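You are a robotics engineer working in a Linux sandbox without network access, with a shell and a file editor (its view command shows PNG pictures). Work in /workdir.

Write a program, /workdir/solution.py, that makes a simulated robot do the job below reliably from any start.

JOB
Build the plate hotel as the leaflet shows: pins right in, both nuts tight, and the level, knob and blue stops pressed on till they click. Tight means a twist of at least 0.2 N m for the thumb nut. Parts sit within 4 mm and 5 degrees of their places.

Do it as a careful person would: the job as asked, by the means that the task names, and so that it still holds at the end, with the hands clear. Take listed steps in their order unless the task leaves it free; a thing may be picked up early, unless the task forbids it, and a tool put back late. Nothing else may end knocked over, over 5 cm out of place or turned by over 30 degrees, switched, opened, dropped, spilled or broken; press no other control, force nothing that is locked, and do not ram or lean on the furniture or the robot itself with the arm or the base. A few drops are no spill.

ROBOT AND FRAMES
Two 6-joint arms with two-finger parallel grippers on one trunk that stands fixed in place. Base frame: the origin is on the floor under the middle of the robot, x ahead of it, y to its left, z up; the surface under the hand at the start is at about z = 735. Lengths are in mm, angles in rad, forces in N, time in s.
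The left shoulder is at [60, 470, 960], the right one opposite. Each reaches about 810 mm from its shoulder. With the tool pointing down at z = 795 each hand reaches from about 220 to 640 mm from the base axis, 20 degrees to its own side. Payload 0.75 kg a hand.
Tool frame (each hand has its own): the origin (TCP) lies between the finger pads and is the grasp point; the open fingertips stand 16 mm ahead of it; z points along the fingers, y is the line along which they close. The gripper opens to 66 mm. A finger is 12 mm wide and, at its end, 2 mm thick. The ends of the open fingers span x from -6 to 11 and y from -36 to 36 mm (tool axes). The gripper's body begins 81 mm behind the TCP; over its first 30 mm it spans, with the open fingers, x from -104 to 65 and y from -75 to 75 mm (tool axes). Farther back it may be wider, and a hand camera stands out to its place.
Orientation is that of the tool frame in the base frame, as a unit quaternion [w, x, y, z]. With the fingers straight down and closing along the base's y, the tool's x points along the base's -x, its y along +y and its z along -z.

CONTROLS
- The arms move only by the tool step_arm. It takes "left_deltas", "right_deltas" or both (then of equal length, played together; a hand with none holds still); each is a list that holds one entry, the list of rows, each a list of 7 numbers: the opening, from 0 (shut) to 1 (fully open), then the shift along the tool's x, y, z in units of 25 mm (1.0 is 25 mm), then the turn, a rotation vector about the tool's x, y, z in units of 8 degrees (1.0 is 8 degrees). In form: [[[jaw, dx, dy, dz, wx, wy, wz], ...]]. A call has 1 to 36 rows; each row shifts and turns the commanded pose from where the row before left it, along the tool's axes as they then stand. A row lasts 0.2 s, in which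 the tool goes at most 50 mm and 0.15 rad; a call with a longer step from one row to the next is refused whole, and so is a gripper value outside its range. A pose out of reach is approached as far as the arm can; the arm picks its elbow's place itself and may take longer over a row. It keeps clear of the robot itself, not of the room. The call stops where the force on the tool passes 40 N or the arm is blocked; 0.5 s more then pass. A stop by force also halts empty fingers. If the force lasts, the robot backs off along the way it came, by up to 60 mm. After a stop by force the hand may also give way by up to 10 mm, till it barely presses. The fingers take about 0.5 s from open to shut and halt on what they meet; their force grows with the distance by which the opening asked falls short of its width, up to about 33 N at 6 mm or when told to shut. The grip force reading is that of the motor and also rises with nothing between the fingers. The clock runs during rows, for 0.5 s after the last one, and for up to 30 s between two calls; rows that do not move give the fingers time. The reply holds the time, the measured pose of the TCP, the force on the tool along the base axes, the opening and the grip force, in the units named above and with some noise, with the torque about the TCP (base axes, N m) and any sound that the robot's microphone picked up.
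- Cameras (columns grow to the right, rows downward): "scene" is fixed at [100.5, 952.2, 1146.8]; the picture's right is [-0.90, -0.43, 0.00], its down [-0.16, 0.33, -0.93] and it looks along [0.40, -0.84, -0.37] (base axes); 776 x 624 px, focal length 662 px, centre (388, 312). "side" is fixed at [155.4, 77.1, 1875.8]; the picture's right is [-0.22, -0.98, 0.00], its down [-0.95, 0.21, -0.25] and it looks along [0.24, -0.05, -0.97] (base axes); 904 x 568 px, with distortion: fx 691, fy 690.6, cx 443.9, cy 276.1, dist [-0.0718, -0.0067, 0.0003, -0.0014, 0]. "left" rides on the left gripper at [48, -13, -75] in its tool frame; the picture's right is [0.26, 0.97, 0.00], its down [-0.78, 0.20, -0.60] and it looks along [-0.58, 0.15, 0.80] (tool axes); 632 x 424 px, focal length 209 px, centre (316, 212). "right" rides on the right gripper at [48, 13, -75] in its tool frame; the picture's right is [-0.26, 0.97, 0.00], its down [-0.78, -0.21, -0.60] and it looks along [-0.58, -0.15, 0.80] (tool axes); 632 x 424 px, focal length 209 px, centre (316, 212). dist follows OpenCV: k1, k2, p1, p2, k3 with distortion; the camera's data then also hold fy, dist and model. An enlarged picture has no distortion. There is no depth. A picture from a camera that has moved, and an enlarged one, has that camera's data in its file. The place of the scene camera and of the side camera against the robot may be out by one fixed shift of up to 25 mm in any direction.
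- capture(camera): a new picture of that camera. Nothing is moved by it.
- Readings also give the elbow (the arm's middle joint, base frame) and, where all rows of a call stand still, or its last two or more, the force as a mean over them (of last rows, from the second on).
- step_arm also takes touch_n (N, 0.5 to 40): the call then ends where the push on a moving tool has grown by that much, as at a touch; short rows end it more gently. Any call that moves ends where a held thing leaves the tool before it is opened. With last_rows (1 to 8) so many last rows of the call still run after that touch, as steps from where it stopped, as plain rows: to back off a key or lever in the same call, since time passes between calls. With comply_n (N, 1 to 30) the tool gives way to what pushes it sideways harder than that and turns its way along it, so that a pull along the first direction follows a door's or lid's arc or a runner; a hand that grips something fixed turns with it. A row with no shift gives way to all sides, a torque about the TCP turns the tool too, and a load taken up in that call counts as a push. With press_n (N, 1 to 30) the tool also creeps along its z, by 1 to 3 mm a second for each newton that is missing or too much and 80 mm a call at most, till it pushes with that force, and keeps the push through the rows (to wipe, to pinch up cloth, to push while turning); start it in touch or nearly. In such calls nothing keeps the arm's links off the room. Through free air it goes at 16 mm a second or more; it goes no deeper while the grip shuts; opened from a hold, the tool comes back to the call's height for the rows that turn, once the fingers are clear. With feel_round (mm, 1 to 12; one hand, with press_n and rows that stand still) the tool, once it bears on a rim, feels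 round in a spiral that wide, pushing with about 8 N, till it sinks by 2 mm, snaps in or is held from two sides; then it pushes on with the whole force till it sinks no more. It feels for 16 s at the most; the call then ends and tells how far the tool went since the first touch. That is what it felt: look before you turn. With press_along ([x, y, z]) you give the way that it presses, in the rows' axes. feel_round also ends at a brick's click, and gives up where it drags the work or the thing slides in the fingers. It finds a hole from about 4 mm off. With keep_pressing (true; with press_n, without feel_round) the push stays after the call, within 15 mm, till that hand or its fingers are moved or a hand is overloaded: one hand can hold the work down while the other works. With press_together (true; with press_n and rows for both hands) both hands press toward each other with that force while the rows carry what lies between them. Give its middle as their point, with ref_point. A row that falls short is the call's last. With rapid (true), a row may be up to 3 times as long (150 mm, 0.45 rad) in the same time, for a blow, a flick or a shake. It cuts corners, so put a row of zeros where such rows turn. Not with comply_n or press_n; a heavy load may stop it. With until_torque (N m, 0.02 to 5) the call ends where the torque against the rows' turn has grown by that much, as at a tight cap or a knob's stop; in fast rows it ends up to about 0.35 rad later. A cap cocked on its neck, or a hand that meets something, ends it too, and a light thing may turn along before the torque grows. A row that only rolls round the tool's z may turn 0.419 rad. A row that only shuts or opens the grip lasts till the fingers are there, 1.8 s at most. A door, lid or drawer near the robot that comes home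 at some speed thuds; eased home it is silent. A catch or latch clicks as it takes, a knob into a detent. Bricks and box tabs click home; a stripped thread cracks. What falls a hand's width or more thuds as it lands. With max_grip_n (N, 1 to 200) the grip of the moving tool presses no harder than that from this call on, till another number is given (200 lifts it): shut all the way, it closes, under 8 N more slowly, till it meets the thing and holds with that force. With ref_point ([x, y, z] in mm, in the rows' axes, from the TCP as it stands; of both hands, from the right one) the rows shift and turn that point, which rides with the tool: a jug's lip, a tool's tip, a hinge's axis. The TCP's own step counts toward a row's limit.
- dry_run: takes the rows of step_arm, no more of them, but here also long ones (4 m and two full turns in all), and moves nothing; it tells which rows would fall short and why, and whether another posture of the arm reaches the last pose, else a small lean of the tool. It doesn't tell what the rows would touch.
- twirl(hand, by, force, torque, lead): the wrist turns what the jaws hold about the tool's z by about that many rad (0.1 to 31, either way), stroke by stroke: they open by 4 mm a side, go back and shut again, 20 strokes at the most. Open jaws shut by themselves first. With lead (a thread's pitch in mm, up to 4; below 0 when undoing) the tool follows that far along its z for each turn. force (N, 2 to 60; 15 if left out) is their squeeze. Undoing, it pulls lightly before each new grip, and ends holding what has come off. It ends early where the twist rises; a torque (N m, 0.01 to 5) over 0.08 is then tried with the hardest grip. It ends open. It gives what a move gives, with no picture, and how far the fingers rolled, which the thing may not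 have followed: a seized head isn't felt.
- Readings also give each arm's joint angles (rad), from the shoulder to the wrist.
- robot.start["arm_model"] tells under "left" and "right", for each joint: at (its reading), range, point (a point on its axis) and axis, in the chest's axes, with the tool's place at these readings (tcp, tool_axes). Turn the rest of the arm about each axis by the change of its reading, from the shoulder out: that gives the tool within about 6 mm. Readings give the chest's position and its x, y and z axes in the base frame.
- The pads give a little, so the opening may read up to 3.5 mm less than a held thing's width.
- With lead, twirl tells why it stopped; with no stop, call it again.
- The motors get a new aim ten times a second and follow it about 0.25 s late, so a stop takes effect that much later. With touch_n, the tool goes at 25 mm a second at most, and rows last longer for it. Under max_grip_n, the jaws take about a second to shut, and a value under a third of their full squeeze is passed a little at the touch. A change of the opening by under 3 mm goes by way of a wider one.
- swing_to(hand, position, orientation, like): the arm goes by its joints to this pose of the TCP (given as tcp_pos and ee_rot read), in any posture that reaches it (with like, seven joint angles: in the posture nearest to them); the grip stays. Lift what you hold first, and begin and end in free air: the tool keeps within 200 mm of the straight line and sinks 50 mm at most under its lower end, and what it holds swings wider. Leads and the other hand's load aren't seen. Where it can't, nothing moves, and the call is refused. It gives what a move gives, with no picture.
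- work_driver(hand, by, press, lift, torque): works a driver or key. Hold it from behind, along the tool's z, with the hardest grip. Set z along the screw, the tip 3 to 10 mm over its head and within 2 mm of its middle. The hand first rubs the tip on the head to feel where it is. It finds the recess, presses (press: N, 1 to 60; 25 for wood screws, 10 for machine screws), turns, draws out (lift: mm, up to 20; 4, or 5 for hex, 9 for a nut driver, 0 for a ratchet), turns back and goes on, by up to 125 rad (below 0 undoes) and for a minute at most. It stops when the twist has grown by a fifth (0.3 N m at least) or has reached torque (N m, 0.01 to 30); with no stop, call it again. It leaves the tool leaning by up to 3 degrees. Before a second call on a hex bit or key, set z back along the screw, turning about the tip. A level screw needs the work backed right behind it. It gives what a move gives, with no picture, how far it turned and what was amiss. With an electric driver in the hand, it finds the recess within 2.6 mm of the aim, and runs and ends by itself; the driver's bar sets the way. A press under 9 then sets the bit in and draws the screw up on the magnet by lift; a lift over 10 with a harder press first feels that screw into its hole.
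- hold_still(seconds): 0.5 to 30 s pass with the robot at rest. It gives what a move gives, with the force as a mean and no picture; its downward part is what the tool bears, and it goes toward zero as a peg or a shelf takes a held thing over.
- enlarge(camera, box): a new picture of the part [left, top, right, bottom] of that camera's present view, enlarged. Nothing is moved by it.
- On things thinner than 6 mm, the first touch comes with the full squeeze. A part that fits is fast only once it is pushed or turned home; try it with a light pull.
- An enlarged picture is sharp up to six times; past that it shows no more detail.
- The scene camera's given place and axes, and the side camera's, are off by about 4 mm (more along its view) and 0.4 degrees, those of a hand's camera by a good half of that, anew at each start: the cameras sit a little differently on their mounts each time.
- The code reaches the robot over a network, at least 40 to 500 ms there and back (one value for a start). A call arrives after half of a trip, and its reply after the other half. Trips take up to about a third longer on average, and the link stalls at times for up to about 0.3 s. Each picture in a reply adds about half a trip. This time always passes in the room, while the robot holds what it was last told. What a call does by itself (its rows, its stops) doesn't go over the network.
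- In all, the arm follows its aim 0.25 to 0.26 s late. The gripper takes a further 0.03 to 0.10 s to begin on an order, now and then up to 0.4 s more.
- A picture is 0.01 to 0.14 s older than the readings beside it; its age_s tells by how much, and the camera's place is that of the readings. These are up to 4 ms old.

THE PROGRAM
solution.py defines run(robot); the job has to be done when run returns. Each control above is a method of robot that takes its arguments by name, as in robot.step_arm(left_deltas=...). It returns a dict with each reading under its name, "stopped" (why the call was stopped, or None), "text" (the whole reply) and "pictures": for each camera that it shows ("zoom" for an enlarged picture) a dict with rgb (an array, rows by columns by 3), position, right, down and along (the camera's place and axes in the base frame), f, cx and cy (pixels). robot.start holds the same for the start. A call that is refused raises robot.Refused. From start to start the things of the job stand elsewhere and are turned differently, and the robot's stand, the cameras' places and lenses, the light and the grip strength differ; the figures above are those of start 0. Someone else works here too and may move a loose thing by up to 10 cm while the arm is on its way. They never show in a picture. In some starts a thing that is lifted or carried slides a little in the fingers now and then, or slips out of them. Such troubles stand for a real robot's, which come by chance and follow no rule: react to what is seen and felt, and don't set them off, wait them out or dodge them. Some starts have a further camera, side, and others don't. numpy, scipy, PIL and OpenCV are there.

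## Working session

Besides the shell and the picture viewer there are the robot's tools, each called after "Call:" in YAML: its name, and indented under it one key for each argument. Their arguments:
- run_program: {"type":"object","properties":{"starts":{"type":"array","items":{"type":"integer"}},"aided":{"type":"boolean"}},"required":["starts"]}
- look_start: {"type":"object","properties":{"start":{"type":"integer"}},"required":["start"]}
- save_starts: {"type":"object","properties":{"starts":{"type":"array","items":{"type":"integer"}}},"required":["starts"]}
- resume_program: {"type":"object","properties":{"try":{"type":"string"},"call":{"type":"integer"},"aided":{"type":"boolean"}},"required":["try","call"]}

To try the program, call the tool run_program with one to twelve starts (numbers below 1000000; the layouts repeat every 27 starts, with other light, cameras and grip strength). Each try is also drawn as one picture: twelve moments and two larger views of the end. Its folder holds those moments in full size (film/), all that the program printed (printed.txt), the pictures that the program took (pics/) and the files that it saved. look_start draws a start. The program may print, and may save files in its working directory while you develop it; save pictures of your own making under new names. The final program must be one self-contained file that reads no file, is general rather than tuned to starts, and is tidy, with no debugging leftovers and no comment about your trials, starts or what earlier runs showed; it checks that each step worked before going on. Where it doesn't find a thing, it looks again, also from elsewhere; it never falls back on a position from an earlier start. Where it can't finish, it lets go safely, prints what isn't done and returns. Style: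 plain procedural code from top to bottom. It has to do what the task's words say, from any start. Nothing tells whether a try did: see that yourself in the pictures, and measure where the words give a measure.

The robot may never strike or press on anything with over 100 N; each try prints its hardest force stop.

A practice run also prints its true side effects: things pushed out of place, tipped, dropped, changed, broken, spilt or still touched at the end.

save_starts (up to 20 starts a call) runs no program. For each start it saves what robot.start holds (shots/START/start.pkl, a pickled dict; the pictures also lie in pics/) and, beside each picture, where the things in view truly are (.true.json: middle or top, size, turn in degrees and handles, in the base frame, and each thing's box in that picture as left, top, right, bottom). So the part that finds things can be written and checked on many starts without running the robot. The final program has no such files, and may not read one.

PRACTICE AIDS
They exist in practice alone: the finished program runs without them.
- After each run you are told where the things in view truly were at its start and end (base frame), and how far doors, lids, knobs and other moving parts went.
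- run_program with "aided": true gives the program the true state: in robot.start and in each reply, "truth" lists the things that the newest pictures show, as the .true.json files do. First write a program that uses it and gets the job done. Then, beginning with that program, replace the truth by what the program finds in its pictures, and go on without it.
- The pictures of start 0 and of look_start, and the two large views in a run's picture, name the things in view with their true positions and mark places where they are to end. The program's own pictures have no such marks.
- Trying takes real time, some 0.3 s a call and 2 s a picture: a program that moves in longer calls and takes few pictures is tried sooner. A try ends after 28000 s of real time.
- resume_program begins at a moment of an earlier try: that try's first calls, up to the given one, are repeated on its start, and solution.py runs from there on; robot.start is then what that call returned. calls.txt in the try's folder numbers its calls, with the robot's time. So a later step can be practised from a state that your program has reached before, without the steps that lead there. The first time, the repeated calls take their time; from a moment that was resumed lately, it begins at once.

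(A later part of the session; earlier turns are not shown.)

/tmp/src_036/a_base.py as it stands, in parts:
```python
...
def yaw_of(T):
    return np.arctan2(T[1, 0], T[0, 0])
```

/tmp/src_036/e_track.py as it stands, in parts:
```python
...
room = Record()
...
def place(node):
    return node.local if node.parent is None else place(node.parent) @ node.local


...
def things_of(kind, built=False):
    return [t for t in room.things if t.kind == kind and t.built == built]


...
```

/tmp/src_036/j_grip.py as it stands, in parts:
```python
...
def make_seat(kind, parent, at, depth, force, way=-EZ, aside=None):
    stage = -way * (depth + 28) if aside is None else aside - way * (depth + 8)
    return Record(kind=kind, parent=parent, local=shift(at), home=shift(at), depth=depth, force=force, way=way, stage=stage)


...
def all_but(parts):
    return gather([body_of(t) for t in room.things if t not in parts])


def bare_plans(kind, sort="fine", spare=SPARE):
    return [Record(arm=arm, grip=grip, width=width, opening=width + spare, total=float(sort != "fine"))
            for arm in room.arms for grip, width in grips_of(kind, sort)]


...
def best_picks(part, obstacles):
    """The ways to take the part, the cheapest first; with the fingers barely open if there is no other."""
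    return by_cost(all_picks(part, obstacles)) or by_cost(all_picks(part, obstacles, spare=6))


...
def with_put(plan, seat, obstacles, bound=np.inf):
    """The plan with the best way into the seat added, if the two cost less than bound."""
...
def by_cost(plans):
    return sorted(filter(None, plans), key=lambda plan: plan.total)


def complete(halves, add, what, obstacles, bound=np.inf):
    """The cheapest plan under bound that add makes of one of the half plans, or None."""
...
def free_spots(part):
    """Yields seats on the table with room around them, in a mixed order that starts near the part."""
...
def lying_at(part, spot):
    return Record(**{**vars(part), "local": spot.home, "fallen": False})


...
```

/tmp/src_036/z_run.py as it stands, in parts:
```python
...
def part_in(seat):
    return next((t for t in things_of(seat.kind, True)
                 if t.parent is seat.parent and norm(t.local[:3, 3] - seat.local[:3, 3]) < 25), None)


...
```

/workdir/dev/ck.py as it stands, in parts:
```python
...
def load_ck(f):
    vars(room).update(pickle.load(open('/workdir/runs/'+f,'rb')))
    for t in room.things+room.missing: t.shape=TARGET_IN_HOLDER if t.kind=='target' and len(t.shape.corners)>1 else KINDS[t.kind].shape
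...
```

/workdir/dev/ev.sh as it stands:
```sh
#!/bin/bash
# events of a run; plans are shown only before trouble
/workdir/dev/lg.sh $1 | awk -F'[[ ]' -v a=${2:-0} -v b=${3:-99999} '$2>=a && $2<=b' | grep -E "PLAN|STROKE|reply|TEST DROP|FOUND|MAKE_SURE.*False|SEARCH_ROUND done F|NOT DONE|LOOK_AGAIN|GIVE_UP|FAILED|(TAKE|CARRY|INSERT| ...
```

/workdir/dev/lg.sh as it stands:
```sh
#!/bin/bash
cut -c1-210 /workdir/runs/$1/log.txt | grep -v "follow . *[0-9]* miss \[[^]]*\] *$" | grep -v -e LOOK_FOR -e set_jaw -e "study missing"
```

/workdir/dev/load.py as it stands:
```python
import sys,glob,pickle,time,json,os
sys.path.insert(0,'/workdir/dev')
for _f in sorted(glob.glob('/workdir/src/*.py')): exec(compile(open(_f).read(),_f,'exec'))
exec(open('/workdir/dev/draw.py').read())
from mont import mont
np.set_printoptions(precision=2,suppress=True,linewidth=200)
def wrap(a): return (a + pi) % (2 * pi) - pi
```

```bash
cd /workdir; cat src/j_grip.py src/i_find.py
```

```text
# ---------------------------------------------------------------- choosing a grip
# A seat says where a kind of part belongs in a parent. The part enters along the seat's way,
# by its depth, and waits for that at the stage. Once it is let go, it comes to rest at its home.

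BACK_OFF, SPARE, LOW_LEAN = 65, 14, radians(70)


def make_seat(kind, parent, at, depth, force, way=-EZ, aside=None):
    stage = -way * (depth + 28) if aside is None else aside - way * (depth + 8)
    return Record(kind=kind, parent=parent, local=shift(at), home=shift(at), depth=depth, force=force, way=way, stage=stage)


def seat_pose(seat):
    return seat.local if seat.parent is None else place(seat.parent) @ seat.local


@functools.cache
def grips_of(kind, sort="fine"):
    """The tool's poses on the part, each with the width that it grips."""
    found, rest, is_round = [], KINDS[kind].rest, len(KINDS[kind].turns) == 24
    for point, across, width in KINDS[kind].grips.get(sort, ()):
        for angle, flip in itertools.product(np.arange(48 if not is_round else 1 if across[2] else 25) * pi / 24, BOTH):
            along, closing = turn(across * angle) @ (EX if across[2] else -EZ), flip * across
            R = np.c_[np.cross(closing, along), closing, along]
            grip = pose(R, point - R @ PAD)
            grip = grip if sort == "spare" else shift(rest[2, :3] * lift_for(rest @ grip, width, 0)) @ grip
            if (sort == "spare" or lean_of(rest @ grip) < LOW_LEAN) and gap(
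                    finger_bodies(grip, width + 5) + [(HAND, grip)], gather([(KINDS[kind].shape, np.eye(4))]), 1) > 0:
                found.append((grip, width))
    return found


def lift_for(tool, width, ground):
    """By how much the tool has to be raised for its open fingertips to clear the ground."""
    lowest = tool[2] @ (3.05, 0, 15.7, 1) - np.abs(tool[2, :2]) @ (4.75, (width + SPARE) / 2 + 2)
    return max(0, ground + 2.5 - lowest)


def lean_of(T):
    return np.arccos(np.clip(-T[2, 2], -1, 1))


def reach_through(arm, poses):
    """The joint angles for these tool poses and their awkwardness, if they join up."""
    path = []
    for T in poses:
        path.append(joints_for(arm, T))
        if path[-1] is None or np.abs(path[-1] - path[0]).max() > 1.1:
            return None
    return Record(poses=poses, path=path, cost=max(awkwardness(q) for q in path))


def pick_options(plan, part):
    """Ways to take the part by the plan's grip: tool poses for gripping, coming and lifting.

    The grip is raised as far as the ground asks for; for a thin part the fingertips then go down to it.
    A small fallen part may be gripped askew, since it turns between the fingers, and is drawn out backward.
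    """
    found, T, ground = [], place(part), ground_under([centre_of(part)])[0]
    skews = (0, -0.4, 0.4) if part.fallen and len(KINDS[part.kind].turns) > 2 and not is_upright(part) else (0,)
    for symmetry, skew in itertools.product(KINDS[part.kind].turns, skews):
        square = T @ symmetry @ plan.grip
        lift = lift_for(square, plan.width, ground)
        if lean_of(square) < LOW_LEAN and lift < 9:
            pads = shift(apply(square, PAD))
            tool = pads @ pose(rot_z(skew), lift * EZ) @ inv(pads) @ square
            back = tool @ shift(0, 0, -BACK_OFF)
            option = reach_through(plan.arm, [tool, back, back if part.fallen else shift(0, 0, 45) @ tool])
            if option:
                dip = shift(0, 0, -np.clip(lift - 4.5, 0, 2.5))
                option.symmetry, option.grip = symmetry, inv(T) @ dip @ tool
                option.squared = inv(T) @ dip @ shift(0, 0, lift) @ square
                option.cost += 0.6 * lean_of(tool) ** 2 + 0.25 * lift + 2 * abs(skew)
                found.append(option)
    return sorted(found, key=lambda option: option.cost)


def seat_options(arm, seat, grip):
    """Ways to seat a part by this grip: tool poses for seated, leaving and waiting at the stage."""
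    found, goal = [], seat_pose(seat)
    least, most = (-LOW_LEAN, LOW_LEAN) if seat.parent is None else KINDS[seat.kind].tilts
    for symmetry in KINDS[seat.kind].turns:
        tool = goal @ symmetry @ grip
        if least <= np.copysign(lean_of(tool), tool[2, 0]) <= most:
            option = reach_through(arm, [tool, tool @ shift(0, 0, -50), shift(goal[:3, :3] @ seat.stage) @ tool])
            if option:
                option.symmetry = symmetry
                found.append(option)
    return sorted(found, key=lambda option: option.cost)


def letdowns_at(T):
    """How often the tool has failed at about this pose."""
    misses = [twist_of(inv(other) @ T) for other in room.letdowns]
    return sum(norm(miss[:3]) < 15 and norm(miss[3:]) < 0.4 for miss in misses)


def crowding(plan, option, obstacles):
    """A cost for passing close to things, infinite if the hand would touch one, and for poses that have failed."""
    q, cost = option.path, 0
    for angles in q[0], (q[0] + q[1]) / 2, q[1], q[2]:
        bodies = arm_bodies(plan.arm, angles, min(plan.opening, OPEN))
        tips, hand = gap(bodies[:2], obstacles, 9), gap(bodies[2:4], obstacles, min(20, height_of(bodies[2:4])))
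        if tips < 2 or hand < 7 or height_of(bodies[:2]) < 2:
            return np.inf
        cost = max(cost, (9 - tips) / 5 + (20 - hand) / 12)
    return cost + 0.8 * letdowns_at(option.poses[0])


def seen_near(arm, shape, T, point, blockers):
    """How many of the shape's edge samples near a point show; all as seen from the camera."""
    edges = edges_in_view([arm.lens], [(shape, np.eye(4))], T, blockers, 1)
    return (norm(apply(T, edges[:, :3]) - point, axis=1) < 35).sum()


def blindness(arm, seat, option, grip, width):
    """A cost for not seeing the seat and the part's leading end from the stage."""
    if seat.parent is None:
        return 0
    back, shape, goal = inv(option.poses[2] @ arm.camera.local), KINDS[seat.kind].shape, seat_pose(seat)
    fingers = [(s, back @ T, 0.8) for s, T in finger_bodies(option.poses[2], width)]
    others = [(t.shape, back @ place(t), 0.3) for t in room.things if t.built and t is not seat.parent]
    part, tip = back @ option.poses[2] @ inv(grip), leading_end(seat.kind)
    counts = [seen_near(arm, shape, part, apply(part, tip), fingers),
              seen_near(arm, seat.parent.shape, back @ place(seat.parent),
                        apply(back @ goal, tip - seat.depth * seat.way), fingers + others + [(shape, part, 0.3)])]
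    return sum(1.5 * np.exp(-count / 25) for count in counts)


def leading_end(kind):
    return np.array({"nest": (0, 83, 0), "pin": (0, 29, 0)}.get(kind, (0, 0, 0)), float)


def best_of(options, penalty):
    """The cheapest of options that are sorted by cost, once a penalty is added."""
    best = None
    for option in options:
        if best is not None and option.cost >= best.total - 0.15:
            break
        option.total = option.cost + penalty(option)
        if option.total < (np.inf if best is None else best.total):
            best = option
    return best


def all_but(parts):
    return gather([body_of(t) for t in room.things if t not in parts])


def bare_plans(kind, sort="fine", spare=SPARE):
    return [Record(arm=arm, grip=grip, width=width, opening=width + spare, total=float(sort != "fine"))
            for arm in room.arms for grip, width in grips_of(kind, sort)]


def is_upright(part):
    return not KINDS[part.kind].falls or place(part)[2, 2] > 0.7


def all_picks(part, obstacles, bound=np.inf, spare=SPARE):
    """Yields the ways to take the part by any grip."""
    plans = [plan for sort in ("fine", "rough", "spare")[:2 + part.fallen] for plan in bare_plans(part.kind, sort, spare)]
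    return filter(None, (with_pick(plan, part, obstacles, bound) for plan in plans))


def best_picks(part, obstacles):
    """The ways to take the part, the cheapest first; with the fingers barely open if there is no other."""
    return by_cost(all_picks(part, obstacles)) or by_cost(all_picks(part, obstacles, spare=6))


def with_pick(plan, part, obstacles, bound=np.inf):
    """The plan with the best way to take the part added, if the two cost less than bound."""
    options = [o for o in pick_options(plan, part) if plan.total + o.cost < bound]
    pick = best_of(options, lambda option: crowding(plan, option, obstacles))
    if pick and plan.total + pick.total < bound:
        return Record(**{**vars(plan), "part": part, "pick": pick, "total": plan.total + pick.total})
    return None


def with_put(plan, seat, obstacles, bound=np.inf):
    """The plan with the best way into the seat added, if the two cost less than bound."""
    options = [o for o in seat_options(plan.arm, seat, plan.grip) if plan.total + o.cost < bound]
    put = best_of(options, lambda option: crowding(plan, option, obstacles))
    total = plan.total + put.total if put else np.inf
    if put and seat.parent is not None:
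        far_side = plan.arm.side * (seat_pose(seat) - place(things_of("foot")[0]))[1, 3] > 35
        total += blindness(plan.arm, seat, put, plan.grip, plan.width) + 3.5 * far_side
    return Record(**{**vars(plan), "seat": seat, "put": put, "total": total}) if total < bound else None


def by_cost(plans):
    return sorted(filter(None, plans), key=lambda plan: plan.total)


def complete(halves, add, what, obstacles, bound=np.inf):
    """The cheapest plan under bound that add makes of one of the half plans, or None."""
    best = None
    for half in halves:
        if half.total < bound - 0.15:
            best = add(half, what, obstacles, bound) or best
            bound = best.total if best else bound
    return best


def ways_to_lay(part):
    """Pairs of a pose in which to let go of the part on the table and the one that it then comes to rest in.

    One that has tipped over is turned up in stages, since the hand cannot lean far near the table.
    """
    kind = KINDS[part.kind]
    if is_upright(part):
        return [(kind.rest, kind.rest)]
    if part.kind == "target":
        return [(kind.falls[0], kind.falls[0])]
    axis, slant = (EX, 40) if part.kind == "bar" else (-EY, 15)
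    stages = [(0, kind.rest), (slant, kind.rest)] + [(105, kind.falls[0])] * int(place(part)[2, 2] < -0.5)
    return [(laid_down(part.shape, turn(axis * radians(tilt))), rest) for tilt, rest in stages]


def free_spots(part):
    """Yields seats on the table with room around them, in a mixed order that starts near the part."""
    obstacles = all_but([part])
    lo, hi = np.maximum(room.bench[0], (205, -620)), np.minimum(room.bench[1], (800, 620))
    draws = room.chance.uniform((*lo, -pi, 0.2, 0), (*hi, pi, 1, 200), (4000, 5))
    draws = draws[np.argsort(norm(draws[:, :2] - centre_of(part)[:2], axis=1) * draws[:, 3] + draws[:, 4])]
    for (x, y, yaw, _, _), (laid, rest) in zip(draws, itertools.cycle(ways_to_lay(part))):
        spot = make_seat(part.kind, None, (0, 0, 0), 0, 0, -laid[2, :3])
        spot.local, spot.home = [pose(rot_z(yaw), (x, y, TABLE)) @ T for T in (laid, rest)]
        outline = apply(spot.local, skin_of(part.shape))[:, :2]
        if (outline > lo).all() and (outline < hi).all() and gap([(part.shape, spot.local)], obstacles, 15) >= 15:
            yield spot


def lying_at(part, spot):
    return Record(**{**vars(part), "local": spot.home, "fallen": False})


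def plan_by_table(part, puts, bound):
    """The first of two moves by way of the table that end with one of puts and cost less than bound."""
    obstacles, best = all_but([part]), None
    picks = best_picks(part, obstacles)
    for count, spot in enumerate(free_spots(part) if picks else ()):
        if count > (40 if best else 120 if bound < np.inf else 700):
            break
        second = complete(puts, with_pick, lying_at(part, spot), obstacles, bound - picks[0].total)
        first = second and complete(picks, with_put, spot, obstacles, bound - second.total)
        if first:
            best, bound = first, first.total + second.total
            best.both = bound
    return best


def plan_next(parts, seats):
    """The best way to bring one of the parts into one of the seats, or first to a better spot; or None."""
    kind, obstacles = parts[0].kind, all_but(parts)
    plans = bare_plans(kind) + bare_plans(kind, "spare") * (kind == "target" and not is_upright(parts[0]))
    puts = by_cost(with_put(plan, seat, obstacles) for plan in plans for seat in seats)
    best = next(iter(by_cost(complete(puts, with_pick, part, all_but([part])) for part in parts)), None)
    if puts and not (kind == "target" and is_upright(parts[0])) and not (best and best.total < 4):
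        bound = best.total - 1 if best else np.inf
        for part in sorted(parts, key=lambda part: puts[0].arm.side * centre_of(part)[1]):
            first = plan_by_table(part, puts, bound)
            best, bound = (first, first.both - 0.5) if first else (best, bound)
    return best
# ---------------------------------------------------------------- finding things on the table

KIT = {"foot": 1, "leaflet": 1, "nest": 4, "upright": 2, "bar": 1, "target": 1,
       "knob": 1, "level": 1, "pin": 2, "stop": 4, "post": 1, "nut": 2}
COLOURS = {"knob": "red", "level": "green", "pin": "yellow", "stop": "blue", "post": "dark", "nut": "dark"}
SEARCH = {"foot": ((0, 2 * pi), [0]), "leaflet": ((-2, -1.1), [0]), "bar": ((0, pi), [0]),
          **dict.fromkeys(("nest", "upright"), ((0, pi), [0, pi])),
          "pin": ((0, pi), [a + b for a in (0, pi) for b in (0, 0.4, -0.4)]),
          **dict.fromkeys(("post", "target"), ((0, pi), [0, 0.5, -0.5]))}
WHOLE_TABLE = 530, 0, 750


def table_points(arm, uv, height=TABLE):
    """Where the rays through these pixels meet a level plane; far away for those that miss it."""
    camera = place(arm.camera)
    rays = np.c_[(uv - arm.lens.centre) / arm.lens.f, np.ones(len(uv))] @ camera[:3, :3].T
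    return camera[:3, 3] + rays * (camera[2, 3] - height) / np.maximum(-rays[:, 2:], 0.05)


def ground_under(points):
    """The height of the table, or of the foot's plate, below each of these points."""
    on_plate = [(np.abs(apply(inv(place(foot)), points)[:, :2]) < (165, 100)).all(1) for foot in things_of("foot")]
    return TABLE + 14 * sum(on_plate, np.zeros(len(points)))


def colour_classes(tone, bench):
    """How well each pixel fits each class of colour, judged against the blue of the table."""
    red, green, blue = np.moveaxis(tone, 2, 0)
    light, warm, fresh = (red + green + blue) / 3, red - blue, green - (red + blue) / 2
    bluish = bench & (warm < np.percentile(warm[bench], 12) + 0.07)
    warm, fresh = warm - np.median(warm[bluish]), fresh - np.median(fresh[bluish])
    plain = (bench & (np.abs(warm) < 0.07)).astype(np.float32)
    total, weight = [cv2.blur(m, (121, 121)) for m in (plain * light, plain)]
    light = light - (total + 0.02 * np.median(light[bluish])) / (weight + 0.02)
    table = ramp(np.abs(warm), 0.17, 0.09) * ramp(light, 0.3, 0.15) * ramp(light, -0.9, -0.6)
    return dict(table=table, solid=1 - table, blue=ramp(warm, -0.1, -0.3),
                dark=ramp(light, -0.25, -0.55) * ramp(warm, 0, 0.12) * ramp(warm, 0.8, 0.6),
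                red=ramp(warm, 0.5, 0.8) * ramp(fresh, -0.08, -0.2),
                green=ramp(warm, 0.15, 0.35) * ramp(fresh - 0.5 * warm, -0.17, -0.08) * ramp(fresh, 0.04, 0.12),
                yellow=ramp(warm, 0.4, 0.65) * ramp(fresh, -0.06, 0.04) * ramp(fresh - 0.5 * warm, -0.08, -0.17))


def ground_in_view(arm, height):
    """Masks of the camera's view: where the ground of this height could show, and which of that is the bench."""
    camera, size = place(arm.camera), tuple(int(v) for v in arm.lens.size)
    uv = np.stack(np.meshgrid(np.arange(1.5, size[0], 4), np.arange(1.5, size[1], 4)), -1)
    points = table_points(arm, uv.reshape(-1, 2), height)
    free = unhidden(apply(inv(camera), points + 2 * EZ), blockers_for(arm, None, camera))
    free &= ground_under(points) == height
    bench = free & (np.abs(points[:, :2] - (530, 0)) < (360, 620)).all(1)
    return [cv2.resize(m.reshape(uv.shape[:2]).astype(np.uint8), size) for m in (free, bench)]


def edge_map(picture):
    slope = norm([cv2.Sobel(picture.tone, -1, dx, 1 - dx, scale=1 / 8) for dx in (0, 1)], axis=(0, 3))
    return cv2.dilate(ramp(slope, 0.02, 0.06), np.ones((5, 5)))


def colour_maps(arm, pictures):
    """The classes of colour and the edges over the camera's whole view.

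    "free" marks where the table could show, and "bare" where it or the foot's plate should show no edge.
    """
    (free, bench), (plate, _) = ground_in_view(arm, TABLE), ground_in_view(arm, TABLE + 14)
    bare = cv2.erode(free, np.ones((5, 5))) | cv2.erode(plate, np.ones((5, 5)))
    maps = {"free": np.zeros(free.shape, np.float32)}
    for picture in pictures:
        scale = arm.lens.f / picture.f
        M = np.c_[np.eye(2) * scale, arm.lens.centre - picture.centre * scale]
        tone, edge = [cv2.warpAffine(image, M, free.shape[::-1], flags=cv2.INTER_NEAREST)
                      for image in (picture.tone, edge_map(picture))]
        shown = tone[..., 0] > 0
        if bench[shown].sum() > 500:
            for name, image in dict(colour_classes(tone, shown & (bench > 0)), edge=edge, free=free, bare=bare).items():
                maps.setdefault(name, 0 * maps["free"])[shown] = image[shown]
    return maps


def probes_of(thing, rest):
    """Pairs of a colour and points of a resting thing that show it: first inside it, then beside it."""
    kind, shape, back = thing.kind, thing.shape, inv(rest)
    large = kind in ("foot", "leaflet")
    margin, top = (7, 70) if large else (5, np.inf)
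    points = np.random.RandomState(0).uniform(shape.lo - 2 * margin, shape.hi + 2 * margin, (20000, 3))
    depth, feet = depth_outside(shape, points), apply(back, apply(rest, points) * (1, 1, 0))
    covered = sight_blocked(shape, apply(back, 1e4 * EZ), feet, 0.8 * margin).any(1)
    rim = np.minimum(points - shape.lo, shape.hi - points)[:, shape.hi - shape.lo > 100].min(1, initial=99)
    points = apply(rest, points)
    low = (points[:, 2] > 0) & (points[:, 2] < top)
    inside = points[(depth < -1) & low & ((rim > 5) & (rim < 16) if large else True)]
    beside = points[(depth > margin) & (depth < 1.5 * margin) & low & ~covered]
    probes = [(COLOURS.get(kind, "solid"), inside[:40]), ("table", beside[:40])]
    return probes + [("dark", points[(depth < 0) & (points[:, 2] > 22)][:24])] * (kind == "foot")


def map_values(arm, image, points):
    """The image's values at rows of points in the room; zero outside it."""
    uv = project(arm.lens, apply(inv(place(arm.camera)), points)).astype(np.float32)
    return np.vstack([cv2.remap(image, uv[k:k + 30000], None, cv2.INTER_NEAREST) for k in range(0, len(uv), 30000)])


def likely_spots(arm, maps, probes, turns, near, count):
    """The places and turns on the table where the probes best fit the colours; near is (x, y, radius)."""
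    colour, inside = probes[0]
    size = norm(inside[:, :2], axis=1).max()
    step = np.clip(size / 20, 2.5, 7)
    grid = np.stack(np.meshgrid(*[np.arange(c - near[2], c + near[2], step) for c in near[:2]], [TABLE]), -1)
    grid = grid.reshape(-1, 3)
    grid[:, 2] = ground_under(grid)
    nearby = cv2.dilate(maps[colour] * maps["free"], np.ones((9, 9) if size > 60 else (1, 1)))
    grid = grid[(np.abs(grid[:, :2] - (530, 0)) < (360, 720)).all(1)
                & (map_values(arm, nearby, grid[:, None] + np.percentile(inside[:, 2], 25) * EZ)[:, 0] > 0.4)]
    if not len(grid):
        return []
    turns = np.arange(*turns, np.clip(2.2 * step / size, 0.07, 0.4))
    scores = np.ones((len(turns), len(grid)))
    for colour, points in probes:
        image = (maps[colour] - 0.6) * maps["free"]
        scores *= [1 + map_values(arm, image, grid[:, None] + points @ rot_z(a).T).mean(1) / 0.6 for a in turns]
    found = []
    while len(found) < count and scores.max() > 1.25:
        a, k = np.unravel_index(scores.argmax(), scores.shape)
        found.append(pose(rot_z(turns[a]), grid[k]))
        scores[:, norm(grid - grid[k], axis=1) < 20 + size / 3] = 0
    return found


def set_on_table(thing, T, doubt):
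    """Believes the thing to rest at T, give or take doubt in mm and a hundredth of that in rad.

    One that has fallen may be propped up.
    """
    thing.parent, thing.local = None, T
    propped = [norm(thing.shape.hi - thing.shape.lo) / 20, 0.08, 0.08] if thing.fallen else [0.3, 0.003, 0.003]
    level = [5, 0.04, 0.04] if thing.kind == "leaflet" else propped
    loosen(thing, spread_at(upright_frame(thing), [doubt, doubt, *level, doubt / 100]), 0)


def rate_guess(arm, pictures, maps, thing, spot, rest, probes):
    """Fits the thing as resting near the spot; the fit's merit is zero if it is not there."""
    kind, shape = thing.kind, thing.shape
    set_on_table(thing, spot @ rest, 30)
    fit = fit_thing(arm, pictures, thing, np.clip(norm(shape.hi) / 20, 3, 10))
    fit.guess, T = thing.local, thing.local @ twist_pose(fit.change)
    inside, beside = [apply(T @ inv(rest), points)[None] for _, points in probes[:2]]
    shown = map_values(arm, maps["free"], np.hstack([inside, inside, beside])).mean()
    filled = map_values(arm, maps[probes[0][0]], inside).mean()
    others = gather([body_of(t) for t in room.things if t.kind not in ("unseen", "stand") and not rides_on(t, thing)
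                     and (kind, t.kind) != ("target", "holder")])
    least = 0.4 if thing.fallen else {"foot": 0.6, "leaflet": 0.6, "nest": 0.75, "upright": 0.75}.get(kind, 0.88)
    sound = (fit.match > 0.72 and fit.count > 15 and fit.surprise < 30 and filled > (0.25 if thing.fallen else 0.45 * shown)
             and shown > least and gap([(shape, T)], others, 0) > -4)
    fit.merit = sound * (fit.proof * (fit.weakest > 0.3) if thing.fallen else fit.match ** 2 * fit.score)
    if room.verbose: print('   ',kind, spot[:3, 3], round(yaw_of(spot), 2), rest[2,:3].round(1), 'match',round(fit.match, 2), fit.count, round(fit.score), round(fit.proof,1), 'sur',round(fit.surprise, 1),'shown', round(shown, 2),'filled',round(filled,2),'weakest',round(fit.weakest,2),sound)
    return fit


def resting_guesses(arm, pictures, maps, thing, near):
    """Yields the best fit of the thing, as it is laid out on the table, for each likely spot."""
    rest = KINDS[thing.kind].rest
    probes = probes_of(thing, rest)
    turns, flips = SEARCH.get(thing.kind, ((0, 0.01), [0]))
    for spot in likely_spots(arm, maps, probes, turns, near, 3):
        yield max((rate_guess(arm, pictures, maps, thing, spot @ pose(rot_z(a)), rest, probes) for a in flips),
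                  key=lambda fit: fit.merit)


def fallen_guesses(arm, pictures, maps, thing, near):
    """The fits of the thing in all ways that it may have fallen, the best first."""
    kind, maps, fits = KINDS[thing.kind], dict(maps, free=maps["bare"]), []
    for rest in [kind.rest] + kind.falls:
        edges = facing_edges(thing.shape, apply(inv(rest), 1e4 * EZ))
        outline = apply(rest, edges[edges[:, 13] > 0, :3])
        probes = [probes_of(thing, rest)[0], ("edge", outline[np.linspace(0, len(outline) - 1, 60).astype(int)])]
        flips = 2 if np.ptp(outline) > 100 else 1 if len(kind.turns) == 24 and abs(rest[2, 2]) > 0.9 else 8
        for spot in likely_spots(arm, maps, probes, (0, 2 * pi if flips > 1 else 0.01), near, 8 if flips == 2 else 3):
            fits += [rate_guess(arm, pictures, maps, thing, spot @ pose(rot_z(2 * pi * k / flips)), rest, probes)
                     for k in range(flips)]
    return sorted(fits, key=lambda fit: -fit.merit)


def find_in_view(arm, pictures, thing, near=WHOLE_TABLE):
    """Looks for a missing thing in these pictures."""
    maps = colour_maps(arm, pictures)
    guesses = fallen_guesses if thing.fallen else resting_guesses
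    for fit in guesses(arm, pictures, maps, thing, near) if "table" in maps else ():
        if fit.merit > 0:
            set_on_table(thing, fit.guess, 30)
            correct(fit.H, fit.S, fit.change, fit.cov)
            room.missing.remove(thing)
            room.things.append(thing)
            return True
    return False


def lose(thing):
    thing.built = False
    room.things.remove(thing)
    room.missing.append(thing)


def make_sure(arm, thing):
    """Finds a fallen thing anew from close by. False if it was a mistake."""
    middle, size = centre_of(thing), norm(thing.shape.hi - thing.shape.lo)
    if thing.fallen and any(go_and_view(arm, middle, distance + 0.7 * size, (30, 45, 60), thing=thing)
                            for distance in (110, 200)):
        pictures = look_over(arm, apply(place(thing), skin_of(thing.shape)), 15 + size / 6)
        lose(thing)
        return find_in_view(arm, pictures, thing, (*middle[:2], 20 + size / 2))
    return True


def study(arm, near=WHOLE_TABLE):
    """Follows up the known things in the camera's view and looks for the missing ones."""
    pictures = shoot_clear_half(arm)
    for thing in sorted(room.things, key=lambda t: -norm(t.shape.hi)):
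        if thing.kind in KIT and thing.kind != "leaflet":
            observe(arm, pictures, thing, 0.65)
    found = []
    for kind in KIT:
        found += itertools.takewhile(lambda thing: find_in_view(arm, pictures, thing, near),
                                     [t for t in room.missing if t.kind == kind])
    for thing in found:
        make_sure(arm, thing)


SURVEY = [((480, 130), 430, (0, 15, 30), 0), ((330, 280), 420, (0, 15), 0), ((660, 280), 400, (0, 15, 30), 0),
          ((470, 60), 300, (45,), 1), ((470, 60), 300, (45,), -1)]
SECOND_LOOKS = [((x, y), 330, (0, 15, 30), quarter) for quarter in (0, 2)
                for x, y in ((700, 480), (300, 480), (500, 450), (290, 80), (720, 100), (520, 200))]


def scan(arm, views, needed=None):
    """Studies the table from these views on the arm's side, all of them or while needed() holds."""
    for (x, y), distance, leans, quarter in views:
        if needed is None or needed():
            across = rot_z(arm.side * quarter * pi / 2) @ EY
            if go_and_view(arm, (x, -arm.side * y, TABLE), distance, leans, across):
                study(arm)


def look_for(kinds):
    """Searches the table for the missing things of these kinds."""
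    def needed():
        return any(t.kind in kinds for t in room.missing)
    for views, arm in itertools.product((SECOND_LOOKS[:6], SURVEY[:3] + SECOND_LOOKS[6:]), room.arms[::-1]):
        if needed():
            park(other_arm(arm))
            scan(arm, views, needed)
    return not needed()


def survey():
    """Finds the kit and, from seeing it in many postures, the arms' offsets."""
    unseen = add_thing("unseen", None, np.eye(4))
    for arm in room.arms:
        park(other_arm(arm))
        scan(arm, SURVEY)
    look_for(KIT)
    room.things.remove(unseen)
    mark_bench()


def mark_bench():
    """Takes the ground that the kit covers as safe to put things on."""
    points = np.vstack([apply(place(t), skin_of(t.shape)) for t in room.things if t.kind in KIT] + [[450, 0, 0]])
    room.bench = points[:, :2].min(0), points[:, :2].max(0)
```

```bash
cd /workdir; cat src/c_parts.py src/e_track.py; cat dev/x_tip.py
```

```text
# ---------------------------------------------------------------- the kit and the robot's body

TABLE = 735.0
BOTH = (-1, 1)
PAD = np.array([2.8, 0, 11.0])


def peg(centre, r, lo, hi, axis="z"):
    return lathe(axis, centre, [(r, lo), (r, hi - 1.8), (r - 1, hi)])


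def foot_solids():
    solids = [box(-165, 165, -100, 100, 0, 14, 4), lathe("z", (-135.3, -59.8), [(16.7, 14), (16.7, 20)]),
              hole("z", (-135.3, -59.8), 13.4, 20, 1)]
    end_wall = (31.3, 14), (31.3, 54), (27.2, 54), (25.5, 51), (25.5, 14)
    long_wall = (14, 14), (14, 54), (9.3, 54), (7.6, 51), (7.6, 14)
    for x, s in itertools.product((-60, 60), BOTH):
        solids += [prism("y", [(x + s * a, z) for a, z in end_wall], 61.8, 89.8),
                   prism("x", [(75.8 + s * a, z) for a, z in long_wall], x - 25.5, x + 25.5),
                   hole("y", (x, 34), 3.5, 75.8 + s * 14, s)]
    for s in BOTH:
        solids.append(box(138 + s * 18, 138 + s * 15.4, -74.8, -44.8, 14, 30))
        solids += [box(138 + s * 15.4, 138 + s * 2.9, -59.8 + t * 15, -59.8 + t * 12.4, 14, 30) for t in BOTH]
    return solids


def upright_solids():
    solids = [box(-25, 25, -6.9, 6.9, 0, 75.7), box(-9, 9, -6.9, 6.9, 115.8, 146.2),
              box(-9, 9, -6.9, 6.9, 172.3, 185.2), peg((0, 0), 2.9, 185.2, 208)]
    for s in BOTH:
        solids += [box(s * 9, s * 25, -6.9, 6.9, 75.7, 185.2), hole("y", (0, 20), 3.4, s * 6.9, s)]
    for top in (71.7, 142):
        solids.append(box(-19.7, 19.7, -16.4, -13.6, top - 20.3, top))
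        solids += [box(s * 16.7, s * 19.7, -13.6, -6.9, top - 20.3, top) for s in BOTH]
    return solids


def nest_solids():
    solids = [box(-15, 15, -85.5, 85.5, 21.8, 29.8), box(-24, 24, -85.5, -81.7, 0, 21.8),
              box(-15, 15, 80.3, 85.5, 0, 21.8), peg((0, -74.6), 2.9, 29.8, 40)]
    for s, (outer, inner) in itertools.product(BOTH, ((-63.2, -44), (73.6, 54.4))):
        solids += [box(s * 15, s * 47, outer, inner, 24.7, 29.4), box(s * 44.6, s * 47, outer, inner, 29.4, 37.1),
                   box(s * 28, s * 44.6, outer, outer - 2.4 * np.sign(outer), 29.4, 37.1)]
    return solids


def bar_solids():
    return [box(-85, 85, -13, 13, 0, 10), peg((0, 0), 4, 10, 22)] + [hole("z", (x, 0), 4, 10, 1) for x in (-60, 60)]


def pin_solids():
    a = np.arange(6) * pi / 3
    return [prism("y", np.c_[cos(a), sin(a)] * 9.2, -30, 0, 1.5), peg((0, 0), 2.9, 0, 29, "y")]


def post_solids():
    wall = (6.4, 43.7), (6.4, 58), (4.1, 58), (2.5, 56.4), (2.5, 43.7)
    return ([box(-15, 15, -12, 12, 0, 40, 1.5), box(-26.6, 26.6, -6.4, 6.4, 40, 43.7, 1.5)]
            + [prism("x", [(s * a, z) for a, z in wall], -26.6, 26.6, 1.5) for s in BOTH]
            + [box(s * 25.2, s * 26.6, -2.5, 2.5, 43.7, 58, 1.5) for s in BOTH])


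def finger_shape(s):
    """One finger, in the tool frame, with the gripper shut. Only its tip and its long edges show well in pictures."""
    def section(z, back, front, outer):
        return [(x, s * y, z) for x in (back, front) for y in (0.095 * (16 - z), outer)]
    knee = section(-39.5, -21.2, 19.2, 25.5)
    base = section(-47, -25, 26.5, 27) + section(-53, -26, 26, 27) + section(-59, -21.5, 21.4, 27)
    shape = make_shape([hull(section(15.7, -1.7, 7.8, 2.0) + knee, 1.0), hull(knee + base, 3.0),
                        box(-18.9, 18.9, s * 7.7, s * 26.1, -78, -59, 1.0)])
    shape.samples = shape.samples[(shape.samples[:, 2] > -30) | (np.abs(shape.samples[:, 5]) > 0.5)]
    return shape


def hand_solids():
    bracket = (-116, -106), (-104, -84), (-60, -100), (-36, -108), (-36, -130), (-72, -132)
    return [box(-31, 31, -76, 76, -95, -74), box(-36, 25, -25, 25, -135, -95), box(30, 68, -27, 27, -90, -64),
            prism("y", bracket, -26, 26), lathe("z", (0, 0), [(40, -235), (40, -130)])]


def laid_down(shape, R):
    """The pose in which the shape, turned by R, touches the table."""
    return pose(R, -np.r_[R[:2] @ middle_of(shape), (shape.samples[:, :3] @ R[2]).min()])


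def make_kind(solids, rest=np.eye(4), symmetry=1, axis=EZ, tilts=(-60, 60), falls=(), **grips):
    """rest is the pose on the table, and falls are the turns by which the part may lie otherwise.

    A grip is (point, closing line, width). The fine ones fit the part; the rough ones move it
    on the table, and the spare ones do so when it has fallen.
    tilts bound the tool's lean at the seat, positive with the camera on top.
    """
    shape = make_shape(solids)
    return Record(shape=shape, rest=rest, falls=[laid_down(shape, R) for R in falls], grips=grips, tilts=radians(tilts),
                  turns=[pose(turn(axis * 2 * pi * k / symmetry)) for k in range(symmetry)])


def round_kind(solids, height, width, tilts=(-55, 55), length=18, side=90):
    return make_kind(solids, symmetry=24, tilts=tilts, falls=[rot_y(-radians(side)), rot_y(pi)],
                     fine=[((0, 0, height), EY, width)],
                     spare=[((0, 0, length - 7.5), EY, width), ((0, 0, length / 2), EZ, length)])


HOLDER = [box(-30, 30, -14.2, 14.2, -6, -0.6, 1.5), box(-26.8, 26.8, -6.3, 6.3, -0.6, 11.5, 1.5)]
TARGET_IN_HOLDER = make_shape(HOLDER + [box(-23, 23, -2, 2, 11.5, 60, 1.5)])
FINGERS = {s: finger_shape(s) for s in BOTH}
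HAND = make_shape(hand_solids())
LIMB = make_shape([lathe("z", (0, 0), [(44, -30), (44, 310)])])
KINDS = {
    "foot": make_kind(foot_solids(), fine=[((x, 75.8, 42), EY, 28) for x in (-60, 60)]
                      + [((138, -59.8, 23), EY, 30), ((138, -59.8, 23), EX, 36)]
                      + [((-135.3, -59.8, 20.5), rot_z(k * pi / 4) @ EX, 33.4) for k in range(4)]),
    "upright": make_kind(upright_solids(), pose(rot_x(-pi / 2), (0, -92.6, 6.9)),
                         fine=[((0, -2, 100), EX, 50)], tilts=(45, 100)),
    "pin": make_kind(pin_solids(), shift(0, 15, 8), 6, EY, (0, 50),
                     fine=[((0, -18, 1), EX, 18.4)], spare=[((0, -0.5, 0), EY, 59), ((0, 15, 0), EX, 5.8)]),
    "bar": make_kind(bar_solids(), symmetry=2, falls=[rot_x(pi / 2), rot_x(radians(127))],
                     fine=[((x, 0, 8), EY, 26) for x in (-22, 22)], rough=[((0, 0, 17.5), EX, 8)],
                     spare=[((0, 0, 17.5), EX, 8), ((22, 0, 5), EZ, 10)]),
    "nut": round_kind([lathe("z", (0, 0), [(7.8, 0), (7.8, 6.8)]), lathe("z", (0, 0), [(13, 6.8), (13, 17), (12, 18)]),
                       hole("z", (0, 0), 3.1, 18, 1), hole("z", (0, 0), 3.1, 0, -1)], 13, 26, (-48, 0)),
    "knob": round_kind([lathe("z", (0, 0), [(10.9, 0), (10.9, 12.8)]), hole("z", (0, 0), 4.2, 0, -1),
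                        lathe("z", (0, 0), [(10.9, 12.8)] + rounded(16, 17.1, 29, 0, 3.5))], 22, 32, (-55, 0), 29, 82),
    "nest": make_kind(nest_solids(), fine=[((0, y, 26), EX, 30) for y in (30, 10)], tilts=(19, 42),
                      rough=[((s * 33, y, 27), EY, 19.2) for s in BOTH for y in (-53.6, 64)]),
    "stop": round_kind([lathe("z", (0, 0), rounded(9, 0, 18, 1, 1.7)), hole("z", (0, 0), 3.3, 0, -1)], 11.5, 18),
    "post": make_kind(post_solids(), symmetry=2,
                      fine=[((0, 0, 34), EY, 24), ((0, 0, 49), EY, 12.8)],
                      rough=[((0, 0, 50), EX, 53.2)], spare=[((0, 0, 22), EX, 30), ((0, 0, 26), EY, 24)],
                      falls=[rot_y(radians(-73)), rot_x(pi / 2), rot_y(pi)]),
    "level": round_kind([lathe("z", (0, 0), rounded(13, 0, 18, 1.8, 1))]
                        + [hole("z", (0, 0), r, 18, 1) for r in (2.7, 11.1)], 16, 26),
    "holder": make_kind(HOLDER),
    "target": make_kind([box(-23, 23, -2, 2, 0, 60, 1.5), print_on(box(-17, 17, -2, 2, 21.2, 55.2, 1.5))],
                        shift(0, 0, 6), 2, falls=[rot_x(pi / 2)], fine=[((0, 0, 46), EY, 4)], spare=[((0, 0, 40), EX, 46)]),
    "leaflet": make_kind([box(-209, 209, 0, 3, 0, 304, 5)], pose(rot_x(radians(-29.5)), (0, 0, 2))),
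    "unseen": make_kind([box(170, 900, -800, 800, TABLE, TABLE + 90, 1e3),
                         prism("y", [(620, TABLE), (750, TABLE + 320), (950, TABLE + 320), (950, TABLE)], -800, 800, 1e3)]),
    "stand": make_kind([box(-300, 170, -690, 690, TABLE - 60, TABLE + 100, 1e3)]
                       + [lathe("z", (60, s * 470), [(95, TABLE + 100), (95, TABLE + 260)]) for s in BOTH]),
}
# ---------------------------------------------------------------- where everything is
# Arms, cameras and things are nodes of a tree; each has a pose in its parent. One Kalman
# filter holds the errors of all these poses, six for a node. An arm's are its joint offsets.

room = Record()


def adjoint(T):
    A = np.kron(np.eye(2), T[:3, :3])
    A[:3, 3:] = np.cross(T[:3, 3], T[:3, :3].T).T
    return A


def spread_at(frame, spread):
    """The covariance of a twist whose deviations are given in another frame of the same body."""
    A = adjoint(frame) * spread
    return A @ A.T


def add_node(parent, local, spread, **more):
    count = len(room.cov)
    node = Record(slot=slice(count, count + 6), parent=parent, local=local, basis=np.eye(6), offsets=None)
    vars(node).update(more)
    room.cov = np.pad(room.cov, (0, 6))
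    room.cov[node.slot, node.slot] = np.diag(np.square(spread))
    room.nodes.append(node)
    return node


def place(node):
    return node.local if node.parent is None else place(node.parent) @ node.local


def rates(node):
    """How the node's twist, in its own frame, depends on the filter's errors."""
    if node is None:
        return np.zeros((6, len(room.cov)))
    J = adjoint(inv(node.local)) @ rates(node.parent)
    J[:, node.slot] += node.basis
    return J


def relative(node, base):
    """The node's pose as seen from base, and the rates of that pose."""
    Z = place(node) if base is None else inv(place(base)) @ place(node)
    return Z, rates(node) - adjoint(inv(Z)) @ rates(base)


def correct(H, S, change, cov):
    """Takes in that the quantity with rates H and covariance S changed and now has this covariance."""
    gain = room.cov @ H.T @ inv(S)
    errors = gain @ change
    room.cov = room.cov - gain @ (S - cov) @ gain.T
    room.cov = (room.cov + room.cov.T) / 2
    for node in room.nodes:
        if node.offsets is None:
            node.local = node.local @ twist_pose(errors[node.slot])
        else:
            node.offsets = node.offsets + errors[node.slot]
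            node.local = tool_pose(node, node.q + node.offsets)


def measure(node, base, Z, noise):
    """Takes in that the node stands at Z in base, give or take the covariance noise."""
    believed, H = relative(node, base)
    S = H @ room.cov @ H.T + noise
    correct(H, S, twist_of(inv(believed) @ Z), np.zeros((6, 6)))


def loosen(node, noise, kept=1.0):
    """Lets the node's own pose stray by the covariance noise; kept is the share that it remembers."""
    room.cov[node.slot] *= kept
    room.cov[:, node.slot] *= kept
    room.cov[node.slot, node.slot] += noise


def hand_over(node, parent):
    """From now on the node rides with this parent."""
    local, H = relative(node, parent)
    A = np.eye(len(room.cov))
    A[node.slot] = H
    room.cov = A @ room.cov @ A.T
    node.parent, node.local = parent, local


def add_thing(kind, parent, local, spread=(0,) * 6):
    thing = add_node(parent, local, spread, kind=kind, shape=KINDS[kind].shape, built=False, fast=False,
                     fallen=False, home=None)
    room.things.append(thing)
    return thing


def body_of(thing):
    return thing.shape, place(thing)


def centre_of(thing):
    return apply(place(thing), middle_of(thing.shape))


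def upright_frame(thing):
    """The frame at the thing's middle that has the room's axes, in the thing's own frame."""
    return pose(place(thing)[:3, :3].T, middle_of(thing.shape))


def things_of(kind, built=False):
    return [t for t in room.things if t.kind == kind and t.built == built]


def rides_on(thing, node):
    return thing is not None and (thing is node or rides_on(thing.parent, node))
OVERLAYS=False;UPTO=1
_build=build;_wtl=ways_to_lay;_take=take
def take(plan):
    r=_take(plan)
    if r and plan.part.kind=='upright' and plan.seat.parent is not None and not _drop.get('moved'):
        _drop['moved']=1;foot=plan.seat.parent;d=_rs.uniform(0,6.28)
        foot.local=shift(55*cos(d),55*sin(d),0)@foot.local;foot.site=place(foot);LOG('TEST DROP foot belief moved',d)
    return r
def build():
    global ways_to_lay
    bar=things_of('bar')[0];foot=things_of('foot')[0];foot.site=place(foot)
    for tilt,rest in ((85,0),(115,1)):
        for k in range(2):
            rest_=KINDS['bar'].falls[rest]
            ways_to_lay=lambda part:[(laid_down(part.shape,rot_x(radians(tilt))),rest_)]
            bar.fallen=True
            r=put_aside(bar,lambda t:False);ways_to_lay=_wtl
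            LOG('TEST DROP tipped',tilt,r)
            if not r and tilt==85: put_aside(bar,lambda t:False)
            if r or tilt>85: break
        if tilt==85 and _rs.rand()<0.6: continue
        arm=_cur['plan'].arm
        if bar in room.things: lose(bar)
        search_round(arm,bar,centre_of(bar));look_for(['bar'])
        for _ in range(5):
            if bar in room.things and is_upright(bar): break
            look_for(['bar'])
            if not advance([bar],[make_seat("bar", foot, (0, 75.8, 199.2), 23, 5)]): break
        print('bar',tilt,bar in room.things,place(bar)[2,:3].round(2),room.robot.n)
        break
    _build()
```

```bash
cd /workdir; bash dev/ev.sh 042_start5 | cut -c1-200 | tail -30; ls runs/042_start5/ | head -40; cat dev/ck.py
```

```text
32 PLAN ASIDE bar@[259 -47] right -> [709 -223 748] t 2.8
     53 TEST DROP tipped 85 True
     56 FOUND bar [712 -223 749] up [-0 1 0] yaw 76
     59 FOUND bar [712 -223 749] up [-0 1 0] yaw 77
  ok 59:None 59:None 59:ASID 80:None 80:None 80:ASID 99:None 99:None 99:ASID
146 PLAN upright@[482 -327] right -> [478 -83 749] t 0.5
     157 TEST DROP foot belief moved 1.6406307010539602
     184 SEARCH_ROUND done False
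     184 LOOK_AGAIN None
     188 reply ['stopped in row 7 (right hand): the force on the tool passed its limit at 40 N (the reading']
     188 glide FAILED
     208 FOUND foot [399 -27 762] up [0 0 1] yaw -86
     208 FOUND upright [429 -62 788] up [0.2 -0.3 0.9] yaw 58
     211 FOUND upright [428 -63 787] up [0.2 -0.3 0.9] yaw 58
     211 LOOK_AGAIN None
     211 GIVE_UP None
  ok 211:upri 242:None 242:ASID 262:None 262:ASID 284:None 284:ASID 305:None 305:ASID 328:None 328:ASID 351:None 351:ASID
374 PLAN None
     375 CHECKPOINT 375 end
  ok
calls.txt
ck_122.pkl
ck_146.pkl
ck_211.pkl
ck_242.pkl
ck_262.pkl
ck_284.pkl
ck_305.pkl
ck_32.pkl
ck_328.pkl
ck_351.pkl
ck_374.pkl
ck_375.pkl
ck_59.pkl
ck_80.pkl
ck_99.pkl
dumps
film
film.png
log.txt
moves.pkl
pics
printed.txt
solution.py
exec(open('/workdir/dev/load.py').read())
def load_ck(f):
    vars(room).update(pickle.load(open('/workdir/runs/'+f,'rb')))
    for t in room.things+room.missing: t.shape=TARGET_IN_HOLDER if t.kind=='target' and len(t.shape.corners)>1 else KINDS[t.kind].shape
def show(plan):
    f=lambda o:f"lean {np.degrees(lean_of(o.poses[0])):.0f} az {np.degrees(np.arctan2(o.poses[0][1,2],o.poses[0][0,2])):.0f} cam {'low' if o.poses[0][2,0]<0 else 'top'} c {o.cost:.1f}+{o.total-o.cost:.1f}"
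    return f"{plan.part.kind} w{plan.width} {plan.arm.name} | pick {f(plan.pick)} | "+(f"put {f(plan.put)} | " if hasattr(plan,'put') else '')+f"total {plan.total:.1f}"
```

```bash
cd /workdir; grep -n "PLAN" runs/042_start5/log.txt | cut -c1-170 | tail -22; cat > /tmp/a.py <<'E'
exec(open('/workdir/dev/ck.py').read())
import time
load_ck('042_start5/ck_374.pkl')
for t in room.things: print(t.kind,t.built,place(t)[:3,3].round(),round(np.degrees(yaw_of(place(t)))))
foot=things_of('foot')[0]
seats=[make_seat("upright", foot, (x, 75.8, 14), 40, 8) for x in (-60, 60)]
seats=[s for s in seats if not part_in(s)]
parts=things_of('upright')
obstacles=all_but(parts)
puts=by_cost(with_put(plan, seat, obstacles) for plan in bare_plans('upright') for seat in seats)
print(len(puts),[(p.arm.name,round(p.total,1)) for p in puts])
picks=best_picks(parts[0],obstacles);print(len(picks),[(p.arm.name,round(p.total,1)) for p in picks][:10])
t=time.time();n=0
for spot in itertools.islice(free_spots(parts[0]),700):
    n+=1
    s=complete(puts,with_pick,lying_at(parts[0],spot),obstacles)
    f=complete(picks,with_put,spot,obstacles)
    if s and f: print('both',spot.local[:3,3].round())
    elif s and abs(spot.local[1,3])<250: print('second',spot.local[:3,3].round(),round(np.degrees(yaw_of(spot.local))))
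print(n,time.time()-t)
E
python /tmp/a.py
```

```text
64:[59 121]  PLAN ASIDE stop@[ 714. -368.] right -> [ 684. -454.  735.] | pick lean 30 az 15 cam low c 0.3+0.0 | put lean 30 az 16 cam low c 0.1+0.3 | total 0.7
88:[80 149]  PLAN None 0.2s
90:[80 149]  PLAN None 0.2s
92:[80 149]  PLAN ASIDE stop@[ 619. -307.] right -> [ 585. -251.  735.] | pick lean 8 az 15 cam low c 0.0+0.0 | put lean 8 az 32 cam low c 0.0+0.0 | total 0.0
114:[99 174]  PLAN None 0.2s
116:[99 174]  PLAN None 0.2s
120:[99 174]  PLAN ASIDE pin@[ 293. -191.] right -> [ 358. -250.  743.] | pick lean 0 az -127 cam top c 0.0+0.0 | put lean 0 az 0 cam top c 0.0+0.0 | total 0.0
172:[146 248]  PLAN upright@[ 482. -327.] right -> [478. -83. 749.] | pick lean 22 az 90 cam low c 0.1+0.0 | put lean 68 az 4 cam top c 0.2+0.0 | total 0.5 0.1s
237:[211 349]  PLAN upright@[428. -63.] left -> [471.  37. 749.] | pick lean 41 az -17 cam low c 0.4+0.0 | put lean 68 az 3 cam top c 0.2+0.0 | total 0.7 0.1s
275:[242 402]  PLAN None 0.8s
277:[242 402]  PLAN ASIDE stop@[563. 165.] left -> [622. 168. 735.] | pick lean 23 az -37 cam low c 0.1+0.0 | put lean 23 az -30 cam low c 0.0+0.0 | total 0.1
301:[262 431]  PLAN None 0.8s
303:[262 431]  PLAN ASIDE level@[535. 418.] left -> [504. 508. 735.] | pick lean 0 az 78 cam top c 0.0+0.0 | put lean 0 az 0 cam top c 0.0+0.0 | total 0.0
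329:[284 460]  PLAN None 0.7s
331:[284 460]  PLAN ASIDE knob@[569. 365.] left -> [625. 481. 735.] | pick lean 0 az 31 cam top c 0.0+0.0 | put lean 0 az 0 cam top c 0.0+0.0 | total 0.0
356:[305 487]  PLAN None 0.8s
358:[305 487]  PLAN ASIDE stop@[580. 299.] left -> [626. 399. 735.] | pick lean 0 az 44 cam low c 0.0+0.0 | put lean 0 az 0 cam top c 0.0+0.0 | total 0.0
385:[328 523]  PLAN None 0.8s
387:[328 523]  PLAN ASIDE nut@[610. 114.] left -> [619.  64. 735.] | pick lean 37 az -60 cam low c 0.3+0.2 | put lean 38 az -53 cam low c 0.5+0.0 | total 1.0
414:[351 558]  PLAN None 0.7s
416:[351 558]  PLAN ASIDE nest@[314. 444.] left -> [307. 431. 735.] | pick lean 15 az 95 cam top c 0.1+0.0 | put lean 15 az -119 cam top c 0.0+0.0 | total 0.1
443:[374 596]  PLAN None 0.8s
stand False [-1.  1.  1.] 0
leaflet False [666. 247. 736.] -92
upright False [497. 159. 740.] 4
knob False [627. 481. 735.] -13
level False [505. 508. 735.] 13
stop False [624. 168. 735.] 0
stop False [629. 396. 735.] 172
nest False [315. 245. 735.] 74
nest False [308. 432. 735.] 151
pin False [ 360. -250.  743.] -96
pin False [289. 145. 743.] -91
nut False [622.  61. 735.] 7
stop False [ 586. -251.  735.] 17
nut False [ 542. -272.  735.] 0
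target False [ 563. -427.  741.] 176
post False [ 475. -542.  735.] 114
nest False [ 324. -307.  735.] -114
nest False [ 321. -508.  735.] -77
stop False [ 686. -454.  735.] 1
bar False [ 702. -221.  748.] 77
foot False [399. -27. 735.] -87
upright True [471.  37. 749.] -87
5 [('right', np.float64(1.2)), ('right', np.float64(1.3)), ('right', np.float64(1.4)), ('right', np.float64(1.6)), ('right', np.float64(2.1))]
20 [('left', np.float64(0.0)), ('left', np.float64(0.0)), ('left', np.float64(0.0)), ('left', np.float64(0.0)), ('left', np.float64(0.0)), ('left', np.float64(0.0)), ('left', np.float64(0.2)), ('left', np.float64(0.2)), ('left', np.float64(0.2)), ('left', np.float64(0.2))]
second [594. -38. 742.] 165
second [651. -24. 742.] 153
second [576. -29. 742.] 173
second [ 451. -215.  742.] -167
second [ 463. -209.  742.] 179
206 0.8907980918884277
```

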